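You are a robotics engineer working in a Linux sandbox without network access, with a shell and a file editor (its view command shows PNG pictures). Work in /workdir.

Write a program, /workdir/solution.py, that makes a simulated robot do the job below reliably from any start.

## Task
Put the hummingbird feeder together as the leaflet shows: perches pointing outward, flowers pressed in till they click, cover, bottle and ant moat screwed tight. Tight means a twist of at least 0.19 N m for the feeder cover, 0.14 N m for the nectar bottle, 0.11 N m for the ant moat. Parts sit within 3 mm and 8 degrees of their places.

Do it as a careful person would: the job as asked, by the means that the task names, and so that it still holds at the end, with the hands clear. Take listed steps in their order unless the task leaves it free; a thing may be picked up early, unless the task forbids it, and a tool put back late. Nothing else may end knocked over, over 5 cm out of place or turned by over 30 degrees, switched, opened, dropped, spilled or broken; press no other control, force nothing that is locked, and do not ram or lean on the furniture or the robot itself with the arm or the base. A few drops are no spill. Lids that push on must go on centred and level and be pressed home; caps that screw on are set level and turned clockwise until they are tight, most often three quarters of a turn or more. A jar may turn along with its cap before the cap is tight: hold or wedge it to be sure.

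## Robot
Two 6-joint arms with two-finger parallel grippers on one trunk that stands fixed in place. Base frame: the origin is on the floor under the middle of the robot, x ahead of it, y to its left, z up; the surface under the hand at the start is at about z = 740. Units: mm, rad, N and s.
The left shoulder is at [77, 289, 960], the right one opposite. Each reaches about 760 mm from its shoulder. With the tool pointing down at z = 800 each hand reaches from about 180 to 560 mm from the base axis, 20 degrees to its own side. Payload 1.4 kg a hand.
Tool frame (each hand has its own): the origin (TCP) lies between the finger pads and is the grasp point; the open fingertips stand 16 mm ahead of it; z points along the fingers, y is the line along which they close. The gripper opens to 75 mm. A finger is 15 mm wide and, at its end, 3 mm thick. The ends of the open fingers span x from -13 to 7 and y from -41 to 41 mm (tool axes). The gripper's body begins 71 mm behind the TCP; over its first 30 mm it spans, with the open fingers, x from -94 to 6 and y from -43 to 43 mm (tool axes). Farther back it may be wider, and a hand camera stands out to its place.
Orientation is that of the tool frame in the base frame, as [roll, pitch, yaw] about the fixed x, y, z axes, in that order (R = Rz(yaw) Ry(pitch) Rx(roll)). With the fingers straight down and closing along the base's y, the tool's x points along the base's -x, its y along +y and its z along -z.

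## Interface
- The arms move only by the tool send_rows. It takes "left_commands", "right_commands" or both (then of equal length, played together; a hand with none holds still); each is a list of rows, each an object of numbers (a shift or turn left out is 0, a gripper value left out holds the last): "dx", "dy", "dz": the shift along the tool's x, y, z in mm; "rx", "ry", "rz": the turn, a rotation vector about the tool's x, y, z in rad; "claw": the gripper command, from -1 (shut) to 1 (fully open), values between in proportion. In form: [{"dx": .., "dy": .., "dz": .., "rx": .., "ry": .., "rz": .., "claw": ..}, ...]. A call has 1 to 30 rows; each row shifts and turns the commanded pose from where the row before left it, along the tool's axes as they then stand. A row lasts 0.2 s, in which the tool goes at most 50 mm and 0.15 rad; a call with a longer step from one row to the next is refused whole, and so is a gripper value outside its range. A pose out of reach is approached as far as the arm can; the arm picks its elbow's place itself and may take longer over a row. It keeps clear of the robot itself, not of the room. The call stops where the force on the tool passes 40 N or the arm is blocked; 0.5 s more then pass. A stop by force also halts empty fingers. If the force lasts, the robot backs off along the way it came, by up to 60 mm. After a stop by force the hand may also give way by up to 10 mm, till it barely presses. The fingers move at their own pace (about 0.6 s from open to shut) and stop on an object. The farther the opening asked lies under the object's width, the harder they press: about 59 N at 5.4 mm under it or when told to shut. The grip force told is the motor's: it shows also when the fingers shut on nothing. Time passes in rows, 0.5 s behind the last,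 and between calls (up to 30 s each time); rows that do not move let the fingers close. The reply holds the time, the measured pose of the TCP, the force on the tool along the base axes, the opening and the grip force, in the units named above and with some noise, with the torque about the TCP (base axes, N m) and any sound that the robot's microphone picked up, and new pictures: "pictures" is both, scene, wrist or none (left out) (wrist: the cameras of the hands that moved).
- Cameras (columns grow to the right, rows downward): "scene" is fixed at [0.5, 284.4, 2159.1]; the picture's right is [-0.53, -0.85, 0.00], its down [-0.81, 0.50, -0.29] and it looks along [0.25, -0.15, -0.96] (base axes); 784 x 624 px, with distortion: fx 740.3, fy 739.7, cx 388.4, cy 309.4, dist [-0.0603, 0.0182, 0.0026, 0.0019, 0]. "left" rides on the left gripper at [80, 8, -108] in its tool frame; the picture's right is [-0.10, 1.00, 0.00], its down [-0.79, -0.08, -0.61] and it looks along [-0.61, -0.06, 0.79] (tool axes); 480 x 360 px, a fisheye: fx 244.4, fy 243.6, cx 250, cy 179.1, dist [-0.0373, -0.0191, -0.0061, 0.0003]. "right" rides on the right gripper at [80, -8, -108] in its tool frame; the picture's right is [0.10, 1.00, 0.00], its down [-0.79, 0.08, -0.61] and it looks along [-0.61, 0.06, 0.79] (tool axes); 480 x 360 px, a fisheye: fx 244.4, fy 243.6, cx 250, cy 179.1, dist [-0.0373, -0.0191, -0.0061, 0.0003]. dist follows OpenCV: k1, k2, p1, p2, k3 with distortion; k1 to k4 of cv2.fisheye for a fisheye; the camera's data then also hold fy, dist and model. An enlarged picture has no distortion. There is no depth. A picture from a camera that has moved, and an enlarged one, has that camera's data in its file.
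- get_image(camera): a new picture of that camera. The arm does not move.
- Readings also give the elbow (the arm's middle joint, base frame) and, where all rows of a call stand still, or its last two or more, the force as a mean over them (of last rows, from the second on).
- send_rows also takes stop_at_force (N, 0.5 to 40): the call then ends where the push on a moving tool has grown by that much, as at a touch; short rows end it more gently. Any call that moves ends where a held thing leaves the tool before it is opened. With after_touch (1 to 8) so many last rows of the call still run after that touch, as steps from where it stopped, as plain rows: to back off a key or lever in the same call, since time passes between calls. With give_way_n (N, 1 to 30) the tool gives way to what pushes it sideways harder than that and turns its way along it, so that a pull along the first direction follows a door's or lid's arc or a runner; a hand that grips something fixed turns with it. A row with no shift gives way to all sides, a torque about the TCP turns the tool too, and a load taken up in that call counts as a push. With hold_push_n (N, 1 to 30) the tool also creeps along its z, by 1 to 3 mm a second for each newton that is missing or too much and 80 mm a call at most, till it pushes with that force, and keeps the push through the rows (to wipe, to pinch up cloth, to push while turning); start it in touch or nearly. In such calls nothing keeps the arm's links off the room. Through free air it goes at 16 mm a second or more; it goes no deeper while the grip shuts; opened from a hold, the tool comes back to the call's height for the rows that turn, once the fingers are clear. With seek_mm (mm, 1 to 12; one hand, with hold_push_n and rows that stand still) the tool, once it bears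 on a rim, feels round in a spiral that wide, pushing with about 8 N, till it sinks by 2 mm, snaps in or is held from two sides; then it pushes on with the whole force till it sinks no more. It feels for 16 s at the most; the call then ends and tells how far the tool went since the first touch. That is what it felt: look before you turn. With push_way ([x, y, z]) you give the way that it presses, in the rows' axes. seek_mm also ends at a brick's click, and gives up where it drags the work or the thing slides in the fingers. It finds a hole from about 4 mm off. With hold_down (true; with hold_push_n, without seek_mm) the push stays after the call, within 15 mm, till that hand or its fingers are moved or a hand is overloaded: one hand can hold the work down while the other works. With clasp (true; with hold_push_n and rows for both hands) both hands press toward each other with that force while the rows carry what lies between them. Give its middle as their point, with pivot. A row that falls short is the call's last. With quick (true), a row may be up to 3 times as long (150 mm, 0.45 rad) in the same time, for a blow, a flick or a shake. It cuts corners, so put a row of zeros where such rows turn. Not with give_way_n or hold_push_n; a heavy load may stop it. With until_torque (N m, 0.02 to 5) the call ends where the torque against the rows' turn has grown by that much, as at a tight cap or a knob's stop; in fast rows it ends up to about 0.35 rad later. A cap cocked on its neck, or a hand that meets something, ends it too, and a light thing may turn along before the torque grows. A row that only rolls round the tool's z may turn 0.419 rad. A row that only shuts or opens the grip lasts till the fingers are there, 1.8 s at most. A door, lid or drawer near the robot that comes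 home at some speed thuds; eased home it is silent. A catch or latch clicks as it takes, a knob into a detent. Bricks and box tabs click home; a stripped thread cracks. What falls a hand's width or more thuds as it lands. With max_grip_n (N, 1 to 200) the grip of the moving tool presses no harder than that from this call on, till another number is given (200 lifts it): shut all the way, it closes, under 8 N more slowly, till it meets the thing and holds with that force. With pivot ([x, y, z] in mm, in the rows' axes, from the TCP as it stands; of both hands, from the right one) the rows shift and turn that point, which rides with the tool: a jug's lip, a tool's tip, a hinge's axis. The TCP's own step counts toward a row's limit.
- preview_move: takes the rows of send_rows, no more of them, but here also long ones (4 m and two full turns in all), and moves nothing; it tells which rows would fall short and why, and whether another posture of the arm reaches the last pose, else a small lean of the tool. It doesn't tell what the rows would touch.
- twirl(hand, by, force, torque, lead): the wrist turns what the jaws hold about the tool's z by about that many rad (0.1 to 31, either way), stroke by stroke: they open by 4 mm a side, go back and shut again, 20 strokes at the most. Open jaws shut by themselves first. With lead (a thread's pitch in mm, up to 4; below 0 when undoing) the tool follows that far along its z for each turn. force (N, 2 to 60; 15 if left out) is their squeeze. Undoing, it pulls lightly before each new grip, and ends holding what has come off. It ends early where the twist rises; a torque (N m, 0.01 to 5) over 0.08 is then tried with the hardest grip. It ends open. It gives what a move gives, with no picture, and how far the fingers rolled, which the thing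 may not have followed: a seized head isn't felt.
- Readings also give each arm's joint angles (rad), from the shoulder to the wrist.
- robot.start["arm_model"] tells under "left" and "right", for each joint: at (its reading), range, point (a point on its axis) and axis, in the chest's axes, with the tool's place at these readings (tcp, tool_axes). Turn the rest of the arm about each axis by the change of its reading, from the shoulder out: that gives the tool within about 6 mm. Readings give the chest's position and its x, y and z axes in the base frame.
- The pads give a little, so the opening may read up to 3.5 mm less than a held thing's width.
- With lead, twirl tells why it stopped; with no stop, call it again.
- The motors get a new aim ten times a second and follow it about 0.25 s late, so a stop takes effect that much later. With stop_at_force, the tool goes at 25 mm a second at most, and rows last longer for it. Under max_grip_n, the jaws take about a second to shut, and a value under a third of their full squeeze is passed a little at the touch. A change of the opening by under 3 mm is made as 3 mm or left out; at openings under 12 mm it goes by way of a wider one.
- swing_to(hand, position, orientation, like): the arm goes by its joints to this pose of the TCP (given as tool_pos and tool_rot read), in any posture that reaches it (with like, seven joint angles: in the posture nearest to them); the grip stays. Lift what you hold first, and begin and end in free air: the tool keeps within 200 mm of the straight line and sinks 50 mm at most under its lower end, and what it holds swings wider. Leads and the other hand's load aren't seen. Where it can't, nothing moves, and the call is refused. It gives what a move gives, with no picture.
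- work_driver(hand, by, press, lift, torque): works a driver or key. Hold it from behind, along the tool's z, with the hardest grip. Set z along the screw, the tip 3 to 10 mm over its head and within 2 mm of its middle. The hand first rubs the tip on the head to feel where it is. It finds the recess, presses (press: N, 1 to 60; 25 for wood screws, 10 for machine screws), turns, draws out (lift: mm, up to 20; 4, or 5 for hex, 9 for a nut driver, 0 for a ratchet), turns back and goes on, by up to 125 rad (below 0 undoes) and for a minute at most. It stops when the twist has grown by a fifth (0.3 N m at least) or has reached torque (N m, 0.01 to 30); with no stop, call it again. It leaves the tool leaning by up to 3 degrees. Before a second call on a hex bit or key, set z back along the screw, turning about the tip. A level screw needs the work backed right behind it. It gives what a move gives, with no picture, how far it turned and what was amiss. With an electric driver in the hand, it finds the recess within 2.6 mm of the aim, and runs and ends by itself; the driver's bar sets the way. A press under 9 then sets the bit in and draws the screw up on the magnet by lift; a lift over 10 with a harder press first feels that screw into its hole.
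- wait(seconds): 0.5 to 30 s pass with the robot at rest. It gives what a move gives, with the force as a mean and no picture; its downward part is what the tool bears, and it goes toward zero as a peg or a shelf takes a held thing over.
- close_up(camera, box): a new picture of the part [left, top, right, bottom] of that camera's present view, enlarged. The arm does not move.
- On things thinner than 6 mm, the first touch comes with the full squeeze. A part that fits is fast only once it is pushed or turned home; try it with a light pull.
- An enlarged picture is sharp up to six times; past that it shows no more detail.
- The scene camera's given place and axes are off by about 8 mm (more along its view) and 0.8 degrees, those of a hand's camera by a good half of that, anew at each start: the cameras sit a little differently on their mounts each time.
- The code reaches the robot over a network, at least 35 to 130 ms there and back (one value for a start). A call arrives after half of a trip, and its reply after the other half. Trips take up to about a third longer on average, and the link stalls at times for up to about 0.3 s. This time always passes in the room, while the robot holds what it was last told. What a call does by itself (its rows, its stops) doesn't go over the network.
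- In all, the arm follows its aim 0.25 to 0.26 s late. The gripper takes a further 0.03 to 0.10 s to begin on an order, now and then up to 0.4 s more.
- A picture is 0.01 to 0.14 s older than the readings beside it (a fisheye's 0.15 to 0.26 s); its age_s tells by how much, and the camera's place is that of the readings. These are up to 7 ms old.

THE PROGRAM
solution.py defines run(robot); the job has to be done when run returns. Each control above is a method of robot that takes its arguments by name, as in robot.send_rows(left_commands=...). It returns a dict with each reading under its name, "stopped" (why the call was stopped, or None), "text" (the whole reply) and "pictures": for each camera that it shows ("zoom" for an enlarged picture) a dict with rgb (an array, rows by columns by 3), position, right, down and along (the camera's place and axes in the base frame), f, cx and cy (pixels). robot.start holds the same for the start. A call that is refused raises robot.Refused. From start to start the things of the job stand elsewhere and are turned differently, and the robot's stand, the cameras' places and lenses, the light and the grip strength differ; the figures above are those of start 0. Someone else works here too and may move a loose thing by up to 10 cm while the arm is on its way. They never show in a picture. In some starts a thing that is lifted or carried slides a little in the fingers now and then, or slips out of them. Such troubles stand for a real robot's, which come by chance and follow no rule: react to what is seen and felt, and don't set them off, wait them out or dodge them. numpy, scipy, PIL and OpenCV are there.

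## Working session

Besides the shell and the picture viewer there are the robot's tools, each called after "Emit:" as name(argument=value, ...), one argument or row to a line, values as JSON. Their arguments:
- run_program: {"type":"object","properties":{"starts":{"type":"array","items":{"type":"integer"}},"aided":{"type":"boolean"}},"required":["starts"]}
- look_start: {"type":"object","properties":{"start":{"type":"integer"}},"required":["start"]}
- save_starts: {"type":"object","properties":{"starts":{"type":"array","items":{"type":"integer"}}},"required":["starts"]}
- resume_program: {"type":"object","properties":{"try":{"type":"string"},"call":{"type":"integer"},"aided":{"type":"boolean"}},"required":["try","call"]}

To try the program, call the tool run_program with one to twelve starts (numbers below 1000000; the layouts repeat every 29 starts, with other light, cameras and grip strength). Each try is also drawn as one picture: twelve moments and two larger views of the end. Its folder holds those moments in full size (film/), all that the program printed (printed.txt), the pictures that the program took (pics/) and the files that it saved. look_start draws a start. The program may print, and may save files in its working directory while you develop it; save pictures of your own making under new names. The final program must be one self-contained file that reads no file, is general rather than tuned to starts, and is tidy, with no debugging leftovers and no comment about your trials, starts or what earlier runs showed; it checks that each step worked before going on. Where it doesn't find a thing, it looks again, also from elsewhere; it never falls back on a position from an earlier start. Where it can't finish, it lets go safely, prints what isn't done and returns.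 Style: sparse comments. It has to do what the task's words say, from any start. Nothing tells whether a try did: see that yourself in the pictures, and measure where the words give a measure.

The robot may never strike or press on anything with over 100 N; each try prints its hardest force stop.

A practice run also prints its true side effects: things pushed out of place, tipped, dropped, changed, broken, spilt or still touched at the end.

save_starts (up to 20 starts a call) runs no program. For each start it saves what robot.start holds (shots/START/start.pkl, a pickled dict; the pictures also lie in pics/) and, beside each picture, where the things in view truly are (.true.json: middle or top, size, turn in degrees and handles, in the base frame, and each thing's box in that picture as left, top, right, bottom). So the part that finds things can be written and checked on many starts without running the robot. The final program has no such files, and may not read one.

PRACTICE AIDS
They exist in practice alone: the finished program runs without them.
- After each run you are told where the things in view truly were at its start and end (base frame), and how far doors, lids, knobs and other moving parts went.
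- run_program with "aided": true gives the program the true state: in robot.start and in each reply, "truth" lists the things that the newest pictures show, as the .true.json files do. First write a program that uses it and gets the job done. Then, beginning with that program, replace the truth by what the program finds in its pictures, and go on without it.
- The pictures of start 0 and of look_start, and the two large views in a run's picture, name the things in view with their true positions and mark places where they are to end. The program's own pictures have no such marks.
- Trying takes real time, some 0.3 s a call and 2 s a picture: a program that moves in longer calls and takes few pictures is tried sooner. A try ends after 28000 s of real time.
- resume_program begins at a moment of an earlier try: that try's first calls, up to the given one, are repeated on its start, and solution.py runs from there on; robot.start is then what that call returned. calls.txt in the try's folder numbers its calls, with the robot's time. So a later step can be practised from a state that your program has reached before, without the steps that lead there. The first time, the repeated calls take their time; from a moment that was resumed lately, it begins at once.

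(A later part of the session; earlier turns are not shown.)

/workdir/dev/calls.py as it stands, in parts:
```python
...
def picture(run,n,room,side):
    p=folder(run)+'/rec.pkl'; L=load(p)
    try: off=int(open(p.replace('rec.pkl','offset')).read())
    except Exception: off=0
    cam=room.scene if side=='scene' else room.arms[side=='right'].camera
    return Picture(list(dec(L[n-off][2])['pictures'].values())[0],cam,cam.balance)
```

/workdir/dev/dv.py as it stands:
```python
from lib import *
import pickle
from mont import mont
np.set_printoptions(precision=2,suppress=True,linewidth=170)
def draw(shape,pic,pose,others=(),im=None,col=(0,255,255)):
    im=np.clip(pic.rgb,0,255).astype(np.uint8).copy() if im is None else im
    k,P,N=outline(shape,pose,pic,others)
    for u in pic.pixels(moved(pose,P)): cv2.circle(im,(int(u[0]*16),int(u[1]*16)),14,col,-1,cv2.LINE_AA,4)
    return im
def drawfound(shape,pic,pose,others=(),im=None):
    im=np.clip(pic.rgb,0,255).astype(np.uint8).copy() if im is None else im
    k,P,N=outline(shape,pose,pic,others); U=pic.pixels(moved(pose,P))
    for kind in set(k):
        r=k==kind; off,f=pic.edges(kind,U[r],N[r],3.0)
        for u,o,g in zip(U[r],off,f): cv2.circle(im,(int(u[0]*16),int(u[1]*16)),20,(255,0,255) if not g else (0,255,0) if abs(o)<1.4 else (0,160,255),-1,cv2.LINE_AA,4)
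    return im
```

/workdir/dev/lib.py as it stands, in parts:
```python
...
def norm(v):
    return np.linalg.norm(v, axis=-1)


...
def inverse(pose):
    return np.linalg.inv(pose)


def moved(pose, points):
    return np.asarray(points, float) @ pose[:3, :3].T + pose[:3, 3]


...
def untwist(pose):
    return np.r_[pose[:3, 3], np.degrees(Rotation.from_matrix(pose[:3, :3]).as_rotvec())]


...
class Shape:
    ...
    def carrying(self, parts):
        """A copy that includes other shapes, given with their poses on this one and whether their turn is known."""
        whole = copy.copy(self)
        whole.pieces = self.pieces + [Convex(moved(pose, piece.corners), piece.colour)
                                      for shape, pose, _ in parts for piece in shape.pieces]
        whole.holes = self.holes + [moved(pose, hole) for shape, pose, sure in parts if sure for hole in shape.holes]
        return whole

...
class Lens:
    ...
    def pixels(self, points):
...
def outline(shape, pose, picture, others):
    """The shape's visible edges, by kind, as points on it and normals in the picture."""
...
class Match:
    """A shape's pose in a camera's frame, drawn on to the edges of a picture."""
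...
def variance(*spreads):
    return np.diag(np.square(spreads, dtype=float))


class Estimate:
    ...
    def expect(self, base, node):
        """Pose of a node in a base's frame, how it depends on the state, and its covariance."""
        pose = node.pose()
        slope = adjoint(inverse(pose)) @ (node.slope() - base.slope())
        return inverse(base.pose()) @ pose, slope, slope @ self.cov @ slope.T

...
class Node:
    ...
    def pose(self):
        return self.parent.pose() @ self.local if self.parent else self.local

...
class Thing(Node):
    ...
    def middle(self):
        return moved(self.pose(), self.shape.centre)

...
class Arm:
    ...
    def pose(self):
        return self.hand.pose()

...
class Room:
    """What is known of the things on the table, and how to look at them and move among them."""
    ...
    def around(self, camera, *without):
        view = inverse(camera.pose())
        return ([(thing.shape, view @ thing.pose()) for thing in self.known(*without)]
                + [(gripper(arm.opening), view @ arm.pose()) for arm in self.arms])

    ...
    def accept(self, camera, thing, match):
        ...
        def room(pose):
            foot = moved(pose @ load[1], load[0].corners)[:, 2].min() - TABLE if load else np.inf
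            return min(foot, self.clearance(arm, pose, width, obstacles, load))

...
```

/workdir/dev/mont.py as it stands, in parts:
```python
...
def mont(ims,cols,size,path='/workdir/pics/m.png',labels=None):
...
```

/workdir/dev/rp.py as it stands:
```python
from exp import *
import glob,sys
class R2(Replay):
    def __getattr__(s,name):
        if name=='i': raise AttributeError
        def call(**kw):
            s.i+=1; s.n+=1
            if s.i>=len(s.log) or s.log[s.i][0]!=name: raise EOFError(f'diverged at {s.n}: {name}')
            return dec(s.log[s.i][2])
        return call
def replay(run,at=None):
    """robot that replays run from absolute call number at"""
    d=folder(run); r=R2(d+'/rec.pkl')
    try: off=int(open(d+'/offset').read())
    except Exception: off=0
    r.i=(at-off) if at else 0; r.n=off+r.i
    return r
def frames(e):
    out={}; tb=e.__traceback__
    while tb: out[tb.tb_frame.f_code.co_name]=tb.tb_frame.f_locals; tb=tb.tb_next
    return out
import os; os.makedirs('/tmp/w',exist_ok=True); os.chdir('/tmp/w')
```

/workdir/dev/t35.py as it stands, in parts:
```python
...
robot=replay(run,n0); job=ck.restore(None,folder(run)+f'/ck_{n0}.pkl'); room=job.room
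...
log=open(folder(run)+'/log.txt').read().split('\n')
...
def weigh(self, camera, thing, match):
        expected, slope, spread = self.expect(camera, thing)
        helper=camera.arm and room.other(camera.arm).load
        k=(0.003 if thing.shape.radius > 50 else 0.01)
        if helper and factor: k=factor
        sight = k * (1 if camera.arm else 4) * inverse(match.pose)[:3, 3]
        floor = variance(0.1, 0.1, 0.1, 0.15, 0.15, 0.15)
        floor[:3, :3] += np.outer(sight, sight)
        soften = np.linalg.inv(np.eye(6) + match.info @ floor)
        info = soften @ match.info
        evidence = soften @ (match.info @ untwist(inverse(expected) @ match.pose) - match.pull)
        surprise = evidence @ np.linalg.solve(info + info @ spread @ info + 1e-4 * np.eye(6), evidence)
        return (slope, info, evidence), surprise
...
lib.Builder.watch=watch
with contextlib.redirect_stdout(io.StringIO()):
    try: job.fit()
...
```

```bash
cd /workdir/dev; export OMP_NUM_THREADS=1; cat > t36.py <<'E'
import sys
src=open('t35.py').read().replace("with contextlib.redirect_stdout(io.StringIO()):","""
_l=lib.Room.look
def look(self,arm,thing,*a,**k):
    r=_l(self,arm,thing,*a,**k)
    T={q['name']:q for k in range(max(robot.i-6,0),robot.i+1) for q in robot.log[k][2].get('truth') or []}
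    s=''
    for t,n in ((room.bottle,'nectar bottle'),(room.cover,'feeder cover'),(room.moat,'ant moat')):
        if n in T: s+=' %s %s sd %s'%(n[:3],(t.middle()-T[n]['centre']).round(1),np.sqrt(np.diag(room.estimate.expect(room.basin,t)[2]))[:3].round(1))
    print(robot.n,arm.side[0],thing.shape.name,r,np.round(room.last,2),s,'cam',arm.camera.pose()[:3,3].round(),file=out)
    return r
lib.Room.look=look
with contextlib.redirect_stdout(io.StringIO()):""")
exec(src)
E
python t36.py 047_start26 624 690 0.1 | cut -c1-260
```

```text
628 r bottle True [ 1.26  2.    0.8  29.44]  nec [ 1.  6. -1.] sd [1.1 1.7 1.3] fee [-0.6  4.2 -0.7] sd [0.1 0.1 0.1] ant [-3.6  6.4  0.2] sd [0.8 0.9 0.7] cam [ 474. -271.  816.]
631 r bottle True [ 2.31  0.    0.91 43.37]  nec [-0.1  6.4 -0.3] sd [0.6 1.6 0.9] fee [-0.6  4.2 -0.7] sd [0.1 0.1 0.1] ant [-3.5  6.5  0.2] sd [0.8 0.9 0.7] cam [ 497. -283.  788.]
636 r bottle True [ 0.13  0.    0.93 54.13]  nec [-0.3  5.9  1.5] sd [0.9 1.7 1.2] fee [-0.6  4.2 -0.7] sd [0.1 0.1 0.1] ant [-3.5  6.5  0.2] sd [0.8 0.9 0.7] cam [ 508. -295.  796.]
639 r bottle True [ 0.76  0.    0.88 29.4 ]  nec [-3.   3.9 -1.9] sd [1.  0.9 0.9] fee [-0.6  4.2 -0.7] sd [0.1 0.1 0.1] ant [-3.5  6.5  0.2] sd [0.8 0.9 0.7] cam [ 404.  -90. 1039.]
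642 l basin True [19.53  2.    0.73 20.95]  nec [-2.1  3.9 -1.9] sd [1.  1.2 0.9] fee [-0.7  0.4 -0.7] sd [0.1 0.1 0.1] ant [-3.6  6.4  0.2] sd [0.8 6.4 3. ] cam [445. 178. 855.]
643 l bottle True [ 8.28  0.    0.81 15.67]  nec [-0.7  3.4 -1.1] sd [0.5 1.1 0.4] fee [-1.   0.6 -0.7] sd [0.1 0.1 0.1] ant [-3.4  6.4  0.2] sd [0.8 6.4 3. ] cam [445. 178. 855.]
645 l basin True [45.96 10.    0.69 21.77]  nec [-0.6  3.4 -0.3] sd [1.2 1.3 0.4] fee [ 3.5 -3.3 -0.6] sd [0.1 0.1 0.1] ant [-3.5  6.3  0.2] sd [0.8 5.  2.2] cam [256. 149. 832.]
646 l bottle True [2.68 0.   0.64 9.09]  nec [-0.6  3.4 -0.1] sd [1.1 0.8 0.3] fee [ 3.3 -2.7 -0.6] sd [0.1 0.1 0.1] ant [-3.5  6.3  0.2] sd [0.8 4.9 2.2] cam [256. 149. 832.]
watched 646 err [-3.9  6.1] | 647 r bottle True [ 0.39  0.    0.87 26.3 ]  nec [-0.7  3.4 -0.1] sd [1.1 0.8 0.3] fee [ 3.3 -2.7 -0.6] sd [0.1 0.1 0.1] ant [-3.5  6.3  0.2] sd [0.8 4.9 2.2] cam [ 405.  -91. 1040.]
648 r basin None [ 0.5  -1.1  -3.47]  nec [-0.7  3.4 -0.1] sd [1.1 0.8 0.3] fee [ 3.3 -2.7 -0.6] sd [0.1 0.1 0.1] ant [-3.5  6.3  0.2] sd [0.8 4.9 2.2] cam [ 405.  -91. 1040.]
649 l basin True [31.84  0.    0.74 24.  ]  nec [-0.7  3.5 -0.1] sd [1.  0.7 0.3] fee [ 3.5 -3.3 -0.6] sd [0.1 0.1 0.1] ant [-3.5  6.4  0.2] sd [0.8 4.3 1.9] cam [256. 149. 831.]
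650 l bottle True [ 1.53  0.    0.7  15.43]  nec [-0.7  3.4 -0.1] sd [1.  0.7 0.3] fee [ 3.5 -3.3 -0.6] sd [0.1 0.1 0.1] ant [-3.5  6.4  0.2] sd [0.8 4.3 1.9] cam [256. 149. 831.]
652 r basin None [ 0.34 -5.41 -8.68]  nec [-1.4  4.3 -1. ] sd [1.  0.8 0.5] fee [ 3.5 -3.4 -0.6] sd [0.1 0.1 0.1] ant [-3.5  6.4  0.2] sd [0.8 4.3 1.9] cam [ 405.  -91. 1023.]
653 l basin True [16.26  0.    0.63  6.38]  nec [-1.4  4.3 -1. ] sd [0.9 0.8 0.5] fee [ 3.7 -4.1 -0.6] sd [0.1 0.1 0.1] ant [-3.5  6.5  0.2] sd [0.8 4.1 1.8] cam [256. 149. 832.]
654 l bottle True [ 6.78  0.    0.7  14.44]  nec [-0.9  4.4 -1. ] sd [0.9 0.7 0.3] fee [ 3.7 -4.2 -0.6] sd [0.1 0.1 0.1] ant [-3.5  6.5  0.2] sd [0.8 4.  1.8] cam [256. 149. 832.]
656 r basin None [ 0.85 11.5   0.98]  nec [-1.1  4.5 -0.9] sd [1.  0.8 0.5] fee [ 3.7 -4.3 -0.6] sd [0.1 0.1 0.1] ant [-3.5  6.5  0.2] sd [0.8 4.  1.8] cam [ 400.  -91. 1021.]
657 l basin True [48.87 10.    0.67 11.16]  nec [-1.1  3.5 -0.9] sd [1.2 0.9 0.5] fee [ 2.5 -2.5 -0.6] sd [0.1 0.1 0.1] ant [-3.6  6.5  0.2] sd [0.8 5.3 2.3] cam [256. 149. 831.]
658 l bottle True [ 3.42  0.    0.73 16.64]  nec [-0.9  3.6 -0.8] sd [1.2 0.9 0.3] fee [ 2.5 -2.5 -0.6] sd [0.1 0.1 0.1] ant [-3.6  6.5  0.2] sd [0.8 5.3 2.3] cam [256. 149. 831.]
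660 r basin None [ 0.3  -8.89  5.92]  nec [-0.8  3.6 -1.7] sd [1.3 0.9 0.5] fee [ 2.5 -2.5 -0.6] sd [0.1 0.1 0.1] ant [-3.6  6.5  0.2] sd [0.8 5.3 2.3] cam [ 402.  -89. 1026.]
661 l basin True [19.28  0.    0.74 27.2 ]  nec [-0.8  3.6 -1.7] sd [1.  0.8 0.5] fee [ 2.4 -2.7 -0.6] sd [0.1 0.1 0.1] ant [-3.6  6.5  0.2] sd [0.8 3.3 1.5] cam [256. 149. 831.]
662 l bottle True [ 0.95  0.    0.69 13.87]  nec [-0.7  3.7 -1.8] sd [1.  0.7 0.3] fee [ 2.4 -2.8 -0.6] sd [0.1 0.1 0.1] ant [-3.6  6.5  0.2] sd [0.8 3.3 1.5] cam [256. 149. 831.]
664 r basin None [ 0.43 -3.4  -9.56]  nec [-2.1  4.1 -1.7] sd [1.  0.8 0.5] fee [ 2.4 -2.8 -0.6] sd [0.1 0.1 0.1] ant [-3.6  6.5  0.2] sd [0.8 3.3 1.5] cam [ 401.  -88. 1026.]
665 l basin True [17.18  0.    0.7  19.85]  nec [-1.   4.1 -1.7] sd [1.  0.7 0.5] fee [ 2.  -2.4 -0.6] sd [0.1 0.1 0.1] ant [-3.5  6.5  0.2] sd [0.8 3.  1.4] cam [256. 149. 832.]
666 l bottle True [ 1.88  0.    0.68 13.2 ]  nec [-0.9  4.2 -2. ] sd [0.9 0.7 0.3] fee [ 2.  -2.5 -0.6] sd [0.1 0.1 0.1] ant [-3.5  6.5  0.2] sd [0.8 3.  1.4] cam [256. 149. 832.]
668 r basin None [  0.33  -7.29 -10.49]  nec [-1.6  3.8 -2.6] sd [1.  0.7 0.4] fee [ 2.  -2.5 -0.6] sd [0.1 0.1 0.1] ant [-3.5  6.5  0.2] sd [0.8 3.  1.4] cam [ 401.  -87. 1025.]
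669 l basin True [21.14  0.    0.78 27.7 ]  nec [-1.6  3.8 -1.6] sd [0.9 0.7 0.4] fee [ 1.7 -2.2 -0.6] sd [0.1 0.1 0.1] ant [-3.5  6.4  0.2] sd [0.8 2.9 1.4] cam [256. 148. 832.]
670 l bottle True [ 1.25  0.    0.67 12.08]  nec [-1.3  3.9 -1.6] sd [0.9 0.7 0.3] fee [ 1.6 -2.2 -0.6] sd [0.1 0.1 0.1] ant [-3.5  6.4  0.2] sd [0.8 2.9 1.4] cam [256. 148. 832.]
672 r basin None [ 0.47 -3.01 -4.68]  nec [-1.1  3.5 -2.3] sd [1.  0.7 0.5] fee [ 1.6 -2.2 -0.6] sd [0.1 0.1 0.1] ant [-3.5  6.4  0.2] sd [0.8 2.9 1.4] cam [ 399.  -86. 1023.]
673 l basin True [24.61  0.    0.62  6.14]  nec [-1.1  3.5 -1.4] sd [1.  0.7 0.5] fee [ 1.2 -1.8 -0.6] sd [0.1 0.1 0.1] ant [-3.5  6.4  0.2] sd [0.8 2.8 1.3] cam [256. 148. 832.]
674 l bottle True [ 3.35  0.    0.68 12.63]  nec [-1.3  3.4 -1.7] sd [0.9 0.7 0.3] fee [ 1.3 -1.8 -0.6] sd [0.1 0.1 0.1] ant [-3.5  6.4  0.2] sd [0.8 2.8 1.3] cam [256. 148. 832.]
676 r basin None [ 0.34 -7.85 -0.39]  nec [-1.9  3.7 -2. ] sd [1.  0.7 0.5] fee [ 1.3 -1.8 -0.6] sd [0.1 0.1 0.1] ant [-3.5  6.4  0.2] sd [0.8 2.8 1.3] cam [ 399.  -85. 1024.]
677 l basin True [31.89  0.    0.73 15.41]  nec [-1.9  3.7 -2. ] sd [1.  0.7 0.5] fee [ 1.  -1.6 -0.6] sd [0.1 0.1 0.1] ant [-3.5  6.4  0.2] sd [0.8 2.8 1.3] cam [256. 148. 832.]
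678 l bottle True [ 2.48  0.    0.73 17.35]  nec [-1.9  3.8 -2.3] sd [0.9 0.6 0.3] fee [ 1.  -1.7 -0.6] sd [0.1 0.1 0.1] ant [-3.5  6.4  0.2] sd [0.8 2.8 1.3] cam [256. 148. 832.]
680 r basin None [ 0.86 10.11 -4.7 ]  nec [-1.9  3.9 -1.8] sd [1.  0.7 0.4] fee [ 1.  -1.7 -0.6] sd [0.1 0.1 0.1] ant [-3.5  6.4  0.2] sd [0.8 2.8 1.3] cam [ 398.  -85. 1023.]
681 l basin True [21.06  2.    0.64  7.31]  nec [-1.9  3.8 -1.8] sd [1.2 0.9 0.4] fee [-1.6  2.3 -0.6] sd [0.1 0.1 0.1] ant [-3.5  6.4  0.2] sd [0.8 7.3 3.4] cam [256. 148. 832.]
682 l bottle True [ 1.4   0.    0.67 11.89]  nec [-1.9  3.9 -1.9] sd [1.2 0.8 0.3] fee [-1.6  2.3 -0.6] sd [0.1 0.1 0.1] ant [-3.5  6.4  0.2] sd [0.8 7.3 3.4] cam [256. 148. 832.]
684 r basin None [ 0.83  8.44 -7.91]  nec [-1.4  3.6 -2.5] sd [1.2 0.9 0.4] fee [-1.6  2.3 -0.6] sd [0.1 0.1 0.1] ant [-3.5  6.4  0.2] sd [0.8 7.3 3.4] cam [ 397.  -85. 1024.]
685 l basin True [16.9   2.    0.81 26.4 ]  nec [-1.4  3.8 -2.7] sd [1.  0.8 0.4] fee [-3.2  5.4 -0.6] sd [0.1 0.1 0.1] ant [-3.5  6.4  0.2] sd [0.8 6.8 3.3] cam [256. 148. 831.]
686 l bottle True [2.95 0.   0.63 8.  ]  nec [-1.4  3.8 -3. ] sd [1.  0.7 0.3] fee [-3.2  5.4 -0.6] sd [0.1 0.1 0.1] ant [-3.5  6.4  0.2] sd [0.8 6.8 3.3] cam [256. 148. 831.]
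down 686 err [ 1.8 -1.5] | 690 r bottle True [10.16  0.    0.88 29.36]  nec [-0.4  1.8 -1.9] sd [1.1 0.8 0.6] fee [-3.2  5.4 -0.6] sd [0.1 0.1 0.1] ant [-3.5  6.4  0.2] sd [0.8 6.8 3.3] cam [ 397.  -84. 1026.]
```

```bash
cd /workdir/dev; export OMP_NUM_THREADS=1; python calls.py 047_start26 p 800 642 649
```

```text
(no output)
```

View /workdir/pics/m.png

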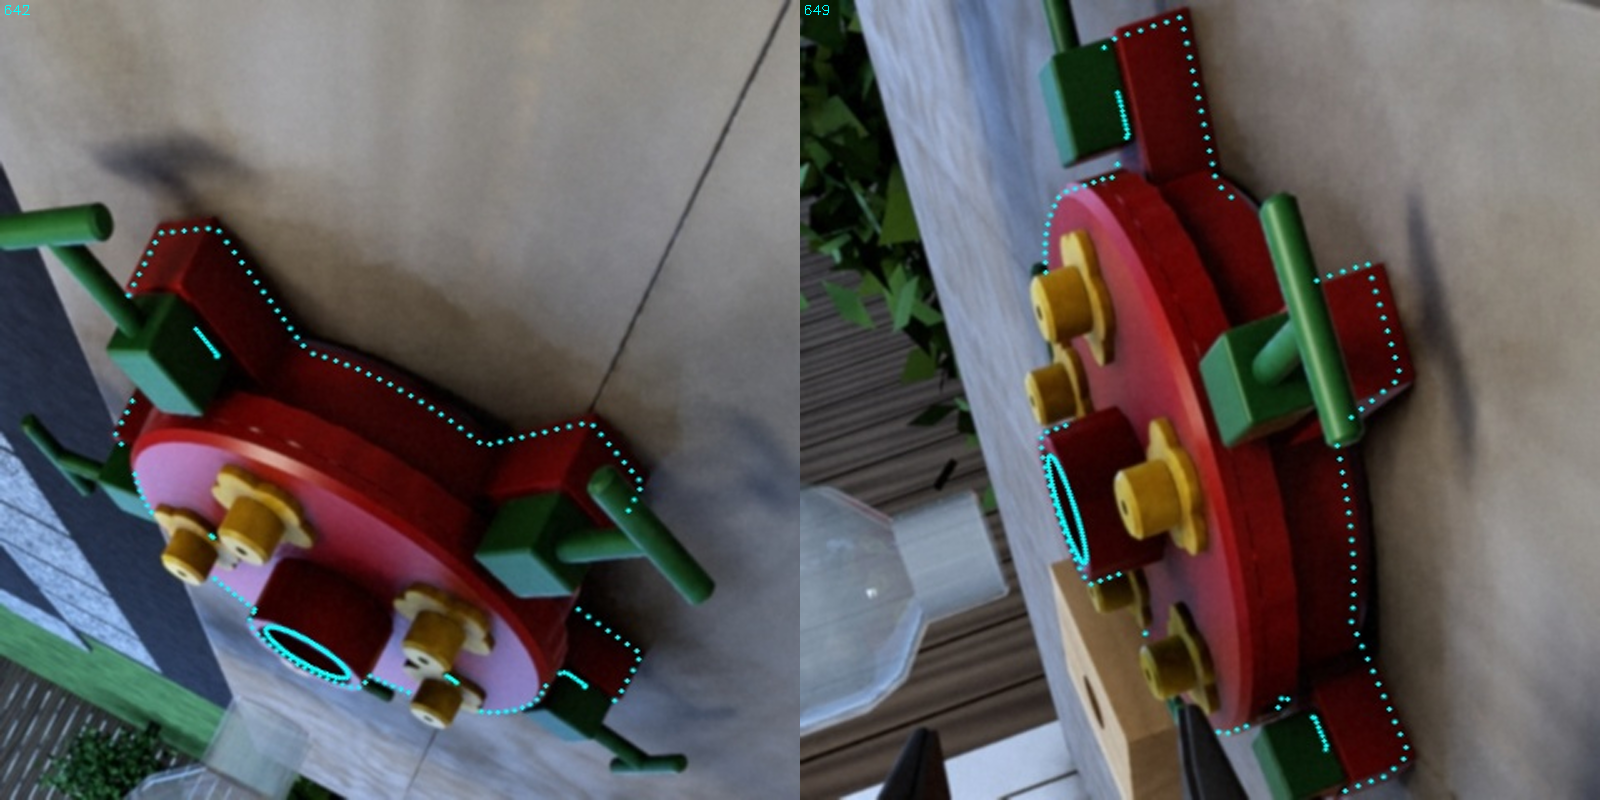

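```bash
cd /workdir/dev; export OMP_NUM_THREADS=1; cat > t37.py <<'E'
import sys
src=open('t35.py').read().replace("with contextlib.redirect_stdout(io.StringIO()):","""
_t=lib.Room.track
def whole(self,picture,thing):
    parts=[p for p in self.parts(thing) if p.fitted and p.shape in (lib.COVER,lib.PERCH,lib.FLOWER)]
    shape=thing.shape.carrying([(p.shape,inverse(thing.pose())@p.pose(),True) for p in parts])
    pose, _, spread = self.estimate.expect(picture.camera, thing)
    spread = 4 * spread + variance(1, 1, 1, 1, 1, 1)
    scale = picture.focal[0] / norm(pose[:3, 3])
    reach = np.clip(scale * np.sqrt(np.trace(spread[:3, :3])), 6, 26)
    others = self.around(picture.camera, thing,*parts)
    if len(lib.outline(shape, pose, picture, others)[0]) < 22: return None
    match = lib.Match(shape, picture, pose, spread, others, reach)
    self.last=match.score,match.merit
    if match.score<0.65 or match.hits<22: return None
    self.accept(picture.camera,thing,match); return True
def track(self,picture,thing,*a,**k):
    import time; t0=time.time()
    if len(sys.argv)>5 and thing is self.cover: return None
    r=whole(self,picture,thing) if len(sys.argv)>5 and thing is self.basin else _t(self,picture,thing,*a,**k)
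    T={q['name']:q for k in range(max(robot.i-6,0),robot.i+1) for q in robot.log[k][2].get('truth') or []}
    s=''
    for t,n in ((room.bottle,'nectar bottle'),(room.cover,'feeder cover')):
        if n in T: s+=' %s %s'%(n[:3],(t.middle()-T[n]['centre']).round(1))
    if thing.shape in lib.FLAT: print(robot.n,picture.camera.name[0],thing.shape.name,r,np.round(self.last,2),s,'%.1fs'%(time.time()-t0),file=out)
    return r
lib.Room.track=track
with contextlib.redirect_stdout(io.StringIO()):""")
exec(src)
E
python t37.py 047_start26 624 670 0.03 | cut -c1-260;  python t37.py 047_start26 624 780 0.03 w | cut -c1-260 | grep -v " r basin None"
```

```text
629 r block True [14.94  0.    0.96 84.33]  nec [-0.2  6.7 -0.4] fee [-0.6  4.2 -0.7] 0.0s
642 l basin True [12.99  0.    0.76 24.62]  nec [-2.1  3.9 -1.9] fee [-0.3  4.4 -0.7] 0.1s
642 l cover True [19.71  2.    0.73 20.96]  nec [-2.1  3.9 -1.9] fee [-0.7  0.4 -0.7] 0.1s
645 l basin True [15.64  0.    0.81 25.34]  nec [-0.6  3.4 -0.4] fee [-0.7  2.1 -0.7] 0.1s
645 l cover True [46.88 10.    0.69 21.12]  nec [-0.6  3.4 -0.3] fee [ 3.5 -3.  -0.6] 0.1s
watched 646 err [-3.9  6. ] | 648 r basin None 0  nec [-0.7  3.4 -0.1] fee [ 3.2 -2.5 -0.6] 0.0s
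648 r cover None 0  nec [-0.7  3.4 -0.1] fee [ 3.2 -2.5 -0.6] 0.0s
649 l basin None [ 0.71 16.86]  nec [-0.7  3.4 -0.1] fee [ 3.2 -2.5 -0.6] 0.1s
649 l cover True [33.15  0.    0.71 22.16]  nec [-0.7  3.5 -0.2] fee [ 3.3 -2.6 -0.6] 0.1s
652 r basin None 0  nec [-1.4  4.3 -1.1] fee [ 3.3 -2.7 -0.6] 0.0s
652 r cover None 0  nec [-1.4  4.3 -1.1] fee [ 3.3 -2.7 -0.6] 0.0s
653 l basin None [ 0.68 12.97]  nec [-1.4  4.3 -1.1] fee [ 3.3 -2.7 -0.6] 0.1s
653 l cover True [49.66 10.    0.69 17.15]  nec [-1.4  4.3 -1.1] fee [ 2.6 -2.1 -0.6] 0.1s
656 r basin None 0  nec [-1.1  4.5 -1. ] fee [ 2.6 -2.4 -0.6] 0.0s
656 r cover None 0  nec [-1.1  4.5 -1. ] fee [ 2.6 -2.4 -0.6] 0.0s
657 l basin None [ 0.7  17.18]  nec [-1.1  3.5 -1. ] fee [ 2.6 -2.4 -0.6] 0.1s
657 l cover True [38.06 10.    0.67 12.19]  nec [-1.1  3.6 -1. ] fee [ 2.  -1.5 -0.6] 0.1s
660 r basin None 0  nec [-0.8  3.7 -1.8] fee [ 2.  -1.6 -0.6] 0.0s
660 r cover None 0  nec [-0.8  3.7 -1.8] fee [ 2.  -1.6 -0.6] 0.0s
661 l basin True [21.8   2.    0.74 21.45]  nec [-0.8  3.8 -2. ] fee [-2.7  6.4 -0.5] 0.1s
661 l cover True [30.64  0.    0.82 31.89]  nec [-0.8  4.1 -2.2] fee [-2.5  6.2 -0.4] 0.1s
664 r basin None 0  nec [-2.2  4.5 -2.3] fee [-2.5  6.2 -0.4] 0.0s
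664 r cover None 0  nec [-2.2  4.5 -2.3] fee [-2.5  6.2 -0.4] 0.0s
665 l basin True [17.62  0.    0.87 29.72]  nec [-1.2  4.6 -2.4] fee [-3.   7.3 -0.4] 0.1s
665 l cover True [17.48  2.    0.83 32.35]  nec [-1.2  4.6 -2.4] fee [-1.6  4.9 -0.3] 0.1s
668 r basin None 0  nec [-1.8  4.2 -3.3] fee [-1.6  4.9 -0.3] 0.0s
668 r cover None 0  nec [-1.8  4.2 -3.3] fee [-1.6  4.9 -0.3] 0.0s
669 l basin True [ 8.84  2.    0.85 28.64]  nec [-1.8  4.2 -2.3] fee [-4.2  8.6 -0.3] 0.1s
669 l cover True [33.43  0.    0.85 34.54]  nec [-1.8  4.4 -2.4] fee [-3.6  8.1 -0.2] 0.1s

629 r block True [14.94  0.    0.96 84.33]  nec [-0.2  6.7 -0.4] fee [-0.6  4.2 -0.7] 0.1s
642 l basin None [  0.46 -44.96]  nec [-2.   3.9 -1.9] fee [-0.6  4.2 -0.7] 0.3s
645 l basin None [ 0.57 11.13]  nec [-0.8  3.5 -1. ] fee [-0.6  4.2 -0.7] 0.3s
649 l basin None [ 0.54 -2.96]  nec [-0.6  4.  -1.1] fee [-0.6  4.1 -0.7] 0.3s
652 r basin True [3.32 0.   0.81 8.63]  nec [-1.3  4.  -2.1] fee [-0.6  4.4 -0.7] 0.3s
653 l basin None [ 0.54 -3.55]  nec [-1.3  4.  -2.1] fee [-0.6  4.4 -0.7] 0.2s
656 r basin True [ 7.61  0.    0.87 11.66]  nec [-1.5  3.6 -2.1] fee [-0.5  4.6 -0.7] 0.3s
657 l basin None [ 0.54 -4.89]  nec [-1.5  2.6 -2.1] fee [-0.5  4.6 -0.7] 0.2s
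661 l basin None [  0.52 -12.03]  nec [-0.9  3.  -2.9] fee [-0.4  4.6 -0.7] 0.2s
664 r basin True [4.7  0.   0.8  7.37]  nec [-1.8  3.9 -2.7] fee [-0.4  4.5 -0.7] 0.3s
665 l basin None [  0.5  -23.32]  nec [-0.8  3.9 -2.7] fee [-0.4  4.5 -0.7] 0.3s
669 l basin None [  0.42 -59.61]  nec [-1.6  3.4 -2.5] fee [-0.5  4.6 -0.7] 0.3s
672 r basin True [3.86 0.   0.81 7.66]  nec [-1.   3.  -2.9] fee [-0.5  4.5 -0.7] 0.3s
673 l basin None [  0.52 -12.61]  nec [-1.   3.  -1.9] fee [-0.5  4.5 -0.7] 0.3s
676 r basin True [1.39 0.   0.71 5.42]  nec [-1.7  3.4 -2.3] fee [-0.5  4.5 -0.7] 0.3s
677 l basin None [  0.52 -12.03]  nec [-1.7  3.4 -2.3] fee [-0.5  4.5 -0.7] 0.2s
680 r basin True [3.59 0.   0.76 7.66]  nec [-1.5  3.6 -1.9] fee [-0.6  4.5 -0.7] 0.3s
681 l basin None [  0.52 -12.91]  nec [-1.5  3.6 -1.9] fee [-0.6  4.5 -0.7] 0.2s
684 r basin True [2.94 0.   0.75 6.87]  nec [-1.2  3.3 -2.5] fee [-0.6  4.5 -0.7] 0.3s
685 l basin None [  0.51 -18.79]  nec [-1.2  3.3 -2.5] fee [-0.6  4.5 -0.7] 0.2s
692 l basin None [  0.4  -67.94]  nec [-0.2  1.2 -1.7] fee [-0.6  4.5 -0.7] 0.2s
695 r basin True [2.94 0.   0.68 5.09]  nec [-1.3  3.1 -2.5] fee [-0.7  4.5 -0.7] 0.3s
696 l basin None [  0.39 -70.78]  nec [-1.3  3.1 -2.5] fee [-0.7  4.5 -0.7] 0.2s
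699 r basin True [2.11 0.   0.7  6.65]  nec [-2.   3.3 -2.8] fee [-0.7  4.5 -0.7] 0.3s
700 l basin None [  0.52 -12.12]  nec [-1.   3.3 -2.8] fee [-0.7  4.5 -0.7] 0.2s
703 r basin True [1.16 0.   0.7  5.89]  nec [-1.6  2.6 -2.4] fee [-0.7  4.5 -0.7] 0.3s
704 l basin None [ 0.54 -6.68]  nec [-1.6  2.6 -2.4] fee [-0.7  4.5 -0.7] 0.2s
down 705 err [-0.8 -1.9] | 710 r basin True [5.2  0.   0.71 4.96]  nec [-1.   2.  -1.4] fee [-0.6  4.4 -0.7] 0.3s
711 l basin None [  0.4  -66.49]  nec [-2.   2.  -1.4] fee [-0.6  4.4 -0.7] 0.2s
715 l basin None [  0.49 -25.35]  nec [-2.4  3.9 -3.1] fee [-0.7  4.4 -0.7] 0.2s
718 r basin True [ 9.51  0.    0.81 10.4 ]  nec [-1.9  3.1 -1.8] fee [-0.7  4.5 -0.7] 0.3s
719 l basin None [  0.51 -15.96]  nec [-1.9  3.1 -1.8] fee [-0.7  4.5 -0.7] 0.2s
723 l basin None [  0.51 -17.44]  nec [-2.   3.3 -2.5] fee [-0.7  4.5 -0.7] 0.2s
726 r basin True [8.38 0.   0.75 9.44]  nec [-1.2  2.4 -2.3] fee [-0.7  4.5 -0.7] 0.3s
727 l basin None [  0.5  -22.68]  nec [-1.2  2.4 -2.3] fee [-0.7  4.5 -0.7] 0.2s
731 l basin None [  0.52 -14.95]  nec [-1.9  3.1 -2.3] fee [-0.7  4.5 -0.7] 0.2s
738 l basin None [  0.48 -32.58]  nec [-1.2  1.6 -1.8] fee [-0.7  4.5 -0.7] 0.2s
742 l basin None [  0.52 -11.57]  nec [-2.   3.1 -3.2] fee [-0.7  4.5 -0.7] 0.2s
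745 r basin True [3.14 0.   0.76 9.46]  nec [-0.9  3.2 -2.2] fee [-0.7  4.5 -0.7] 0.3s
746 l basin None [  0.5 -21.7]  nec [-0.9  3.2 -2.2] fee [-0.7  4.5 -0.7] 0.2s
749 r basin True [6.22 0.   0.79 7.56]  nec [-1.7  3.2 -2.9] fee [-0.7  4.5 -0.7] 0.3s
750 l basin None [  0.52 -13.35]  nec [-1.7  3.2 -2.9] fee [-0.7  4.5 -0.7] 0.3s
754 l basin None [ 0.53 -8.9 ]  nec [-2.1  3.1 -2.3] fee [-0.7  4.5 -0.7] 0.3s
down 755 err [-1.3 -1.4] | 760 r basin True [4.52 0.   0.81 9.79]  nec [-1.4  3.1 -0.9] fee [-0.7  4.5 -0.7] 0.3s
761 l basin None [  0.49 -24.95]  nec [-1.4  2.1 -0.9] fee [-0.7  4.5 -0.7] 0.2s
764 r basin True [2.88 0.   0.73 6.44]  nec [-1.4  3.6 -3.5] fee [-0.7  4.5 -0.7] 0.3s
765 l basin None [  0.53 -11.18]  nec [-1.4  3.6 -2.5] fee [-0.7  4.5 -0.7] 0.3s
769 l basin None [  0.51 -16.19]  nec [-1.4  3.2 -2.7] fee [-0.7  4.5 -0.7] 0.3s
772 r basin True [6.74 0.   0.74 7.68]  nec [-1.4  2.9 -2.7] fee [-0.7  4.6 -0.7] 0.3s
773 l basin None [  0.51 -17.14]  nec [-1.4  2.9 -2.7] fee [-0.7  4.6 -0.7] 0.3s
776 r basin True [6.   0.   0.8  9.54]  nec [-1.2  3.  -2.8] fee [-0.7  4.6 -0.7] 0.3s
777 l basin None [  0.51 -19.72]  nec [-1.2  3.  -1.8] fee [-0.7  4.6 -0.7] 0.3s
down 778 err [-0.3 -1.5] | 
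```

```bash
cd /workdir/dev; export OMP_NUM_THREADS=1; cat > t38.py <<'E'
import sys
src=open('t37.py').read().replace("    self.last=match.score,match.merit\n","""    self.last=match.score,match.merit
    if robot.n in (642,649):
        from dv import mont
        match = lib.Match(shape, picture, match.pose, variance(5,5,5,3,3,3), others, 20); print('wide',match.score,untwist(inverse(pose)@match.pose).round(1),[untwist(p.local).round(1) for p in parts],file=out)
        k,pts,_=lib.outline(shape,match.pose,picture,others); im=cv2.resize(np.clip(picture.rgb*1.3,0,255).astype(np.uint8),None,fx=2,fy=2)
        for q in picture.pixels(moved(match.pose,pts)): cv2.circle(im,(int(2*q[0]+.5),int(2*q[1]+.5)),1,(0,255,255),-1)
        ims.append(im); mont(ims,len(ims),900)
""").replace("_t=lib.Room.track","_t=lib.Room.track;ims=[]")
exec(src)
E
python t38.py 047_start26 624 652 0.03 w | cut -c1-900
```

```text
629 r block True [14.94  0.    0.96 84.33]  nec [-0.2  6.7 -0.4] fee [-0.6  4.2 -0.7] 0.1s
wide 0.42856025288550365 [-3.2  1.  -0.2 -0.9 -0.3  0.4] [array([-0. ,  0. , 20.7, -0.3, -0. , 60.3]), array([74.6, -0.1, 15.7,  0.2, -0.6, -0.2]), array([23.3, 70.4, 15.7, -1. , -0.3, 70.6]), array([-60.7,  44.2,  16.4,   1.9,  -1.4, 144.9]), array([ 23.2, -70.4,  15.8,   1.2,  -0.7, -72.3]), array([ -59.8,  -43.6,   15.3,    0.5,    0.3, -144.3]), array([-35.5, -26. ,  12.4,  -1.1,   1. , -24.1]), array([-35.4,  25.8,  12.3,   0.5,  -0.7,  83.9]), array([13.9, 41.3, 12.4, -0.2,  0.2, 11.7]), array([ 14.6, -41.4,  12. ,  -0.2,   1.2, -53.6]), array([ 43.6,   0.2,  12.3,   0.6,  -1. , 140.4])]
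642 l basin None [  0.46 -44.96]  nec [-2.   3.9 -1.9] fee [-0.6  4.2 -0.7] 1.1s
645 l basin None [ 0.57 11.13]  nec [-0.8  3.5 -1. ] fee [-0.6  4.2 -0.7] 0.3s
watched 646 err [ 0.1 -0.2] | 648 r basin None [0.72 4.14]  nec [-0.6  4.  -1.1] fee [-0.6  4.1 -0.7] 0.3s
wide 0.5412869468748628 [-3.2 -1.4 -0.5 -0.2  0.3 -0. ] [array([-0. ,  0. , 20.7, -0.3, -0. , 60.3]), array([74.6, -0.1, 15.7,  0.2, -0.6, -0.2]), array([23.3, 70.4, 15.7, -1. , -0.3, 70.6]), array([-60.7,  44.2,  16.4,   1.9,  -1.4, 144.9]), array([ 23.2, -70.4,  15.8,   1.2,  -0.7, -72.3]), array([ -59.8,  -43.6,   15.3,    0.5,    0.3, -144.3]), array([-35.5, -26. ,  12.4,  -1.1,   1. , -24.1]), array([-35.4,  25.8,  12.3,   0.5,  -0.7,  83.9]), array([13.9, 41.3, 12.4, -0.2,  0.2, 11.7]), array([ 14.6, -41.4,  12. ,  -0.2,   1.2, -53.6]), array([ 43.6,   0.2,  12.3,   0.6,  -1. , 140.4])]
649 l basin None [ 0.54 -2.96]  nec [-0.6  4.  -1.1] fee [-0.6  4.1 -0.7] 1.3s
652 r basin True [3.32 0.   0.81 8.63]  nec [-1.3  4.  -2.1] fee [-0.6  4.4 -0.7] 0.3s
653 l basin None [ 0.54 -3.55]  nec [-1.3  4.  -2.1] fee [-0.6  4.4 -0.7] 0.2s
```

View /workdir/pics/m.png

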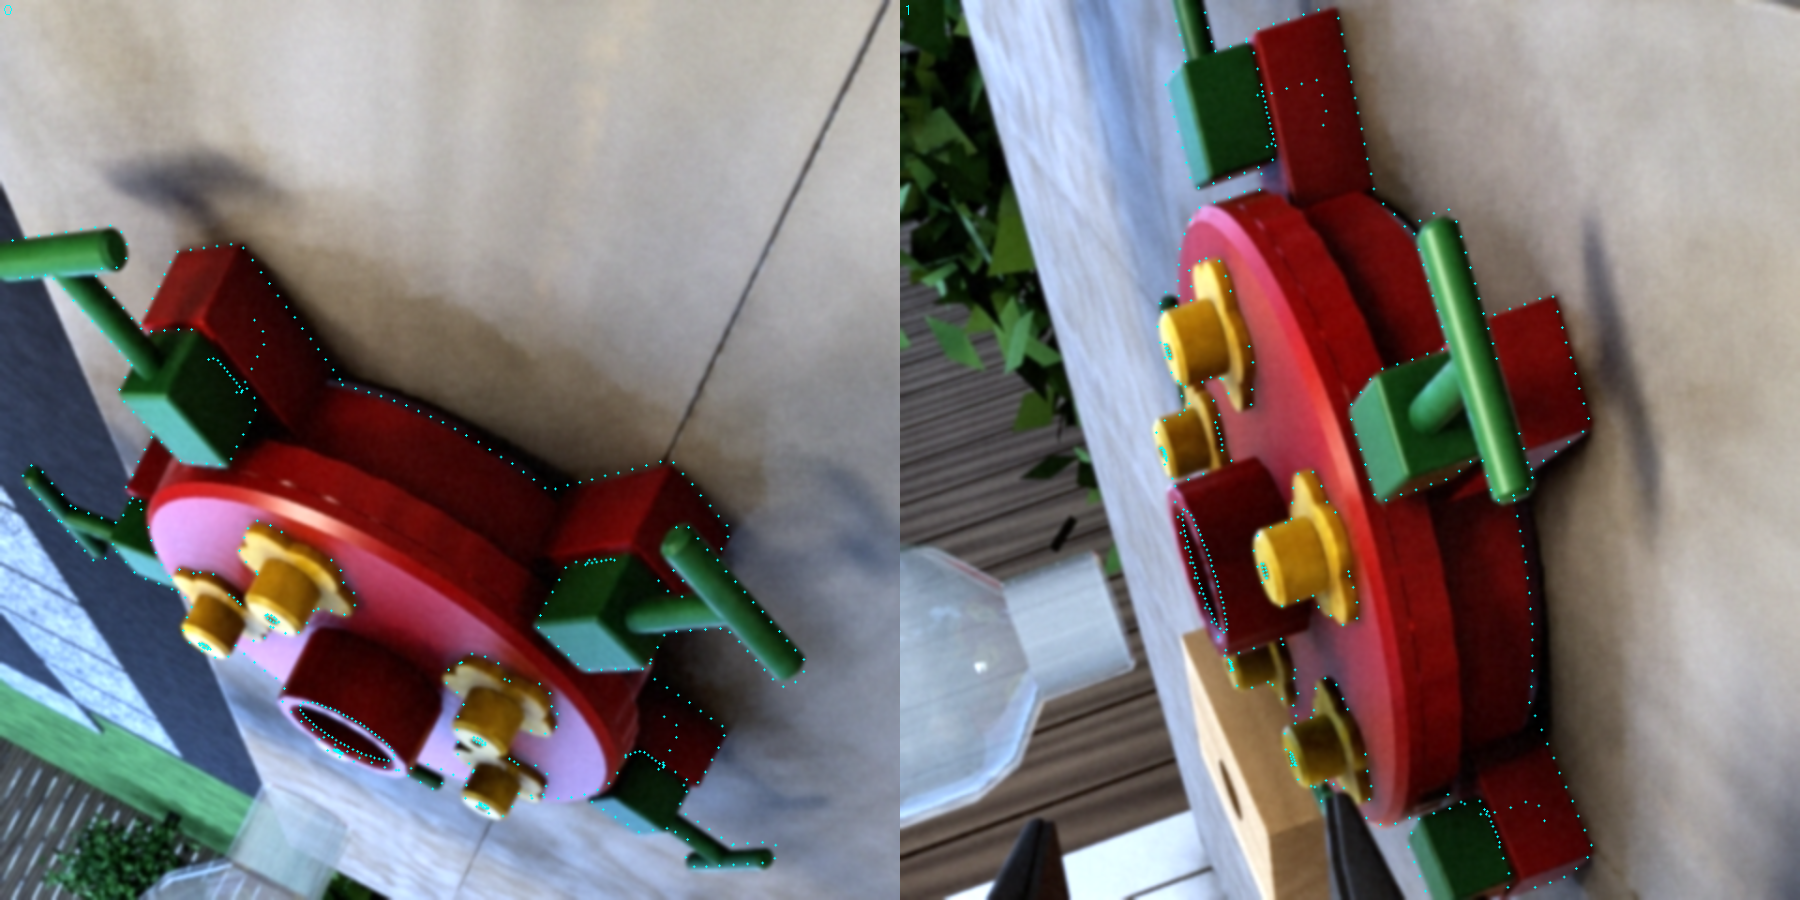

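```bash
cd /workdir/dev; export OMP_NUM_THREADS=1; python - <<'E'
s=open('t35.py').read()
s=s.replace("if helper and factor: k=factor","A=float(sys.argv[5]) if helper else 0.15\n        if helper: k=k*factor+0.02").replace("0.15, 0.15, 0.15)","A, A, A)")
open('t39.py','w').write(s)
E
for f in "3 1" "3 2" "6 3"; do echo f $f; python t39.py 047_start26 624 780 $f; python t39.py 047_start28 733 890 $f; python t39.py 047_start7 780 915 $f; done 2>&1 | cut -c1-700
```

```text
Still running in the background as job /tmp/bash_jobs.1000/3f69fabfc176 (pid 11270).
```

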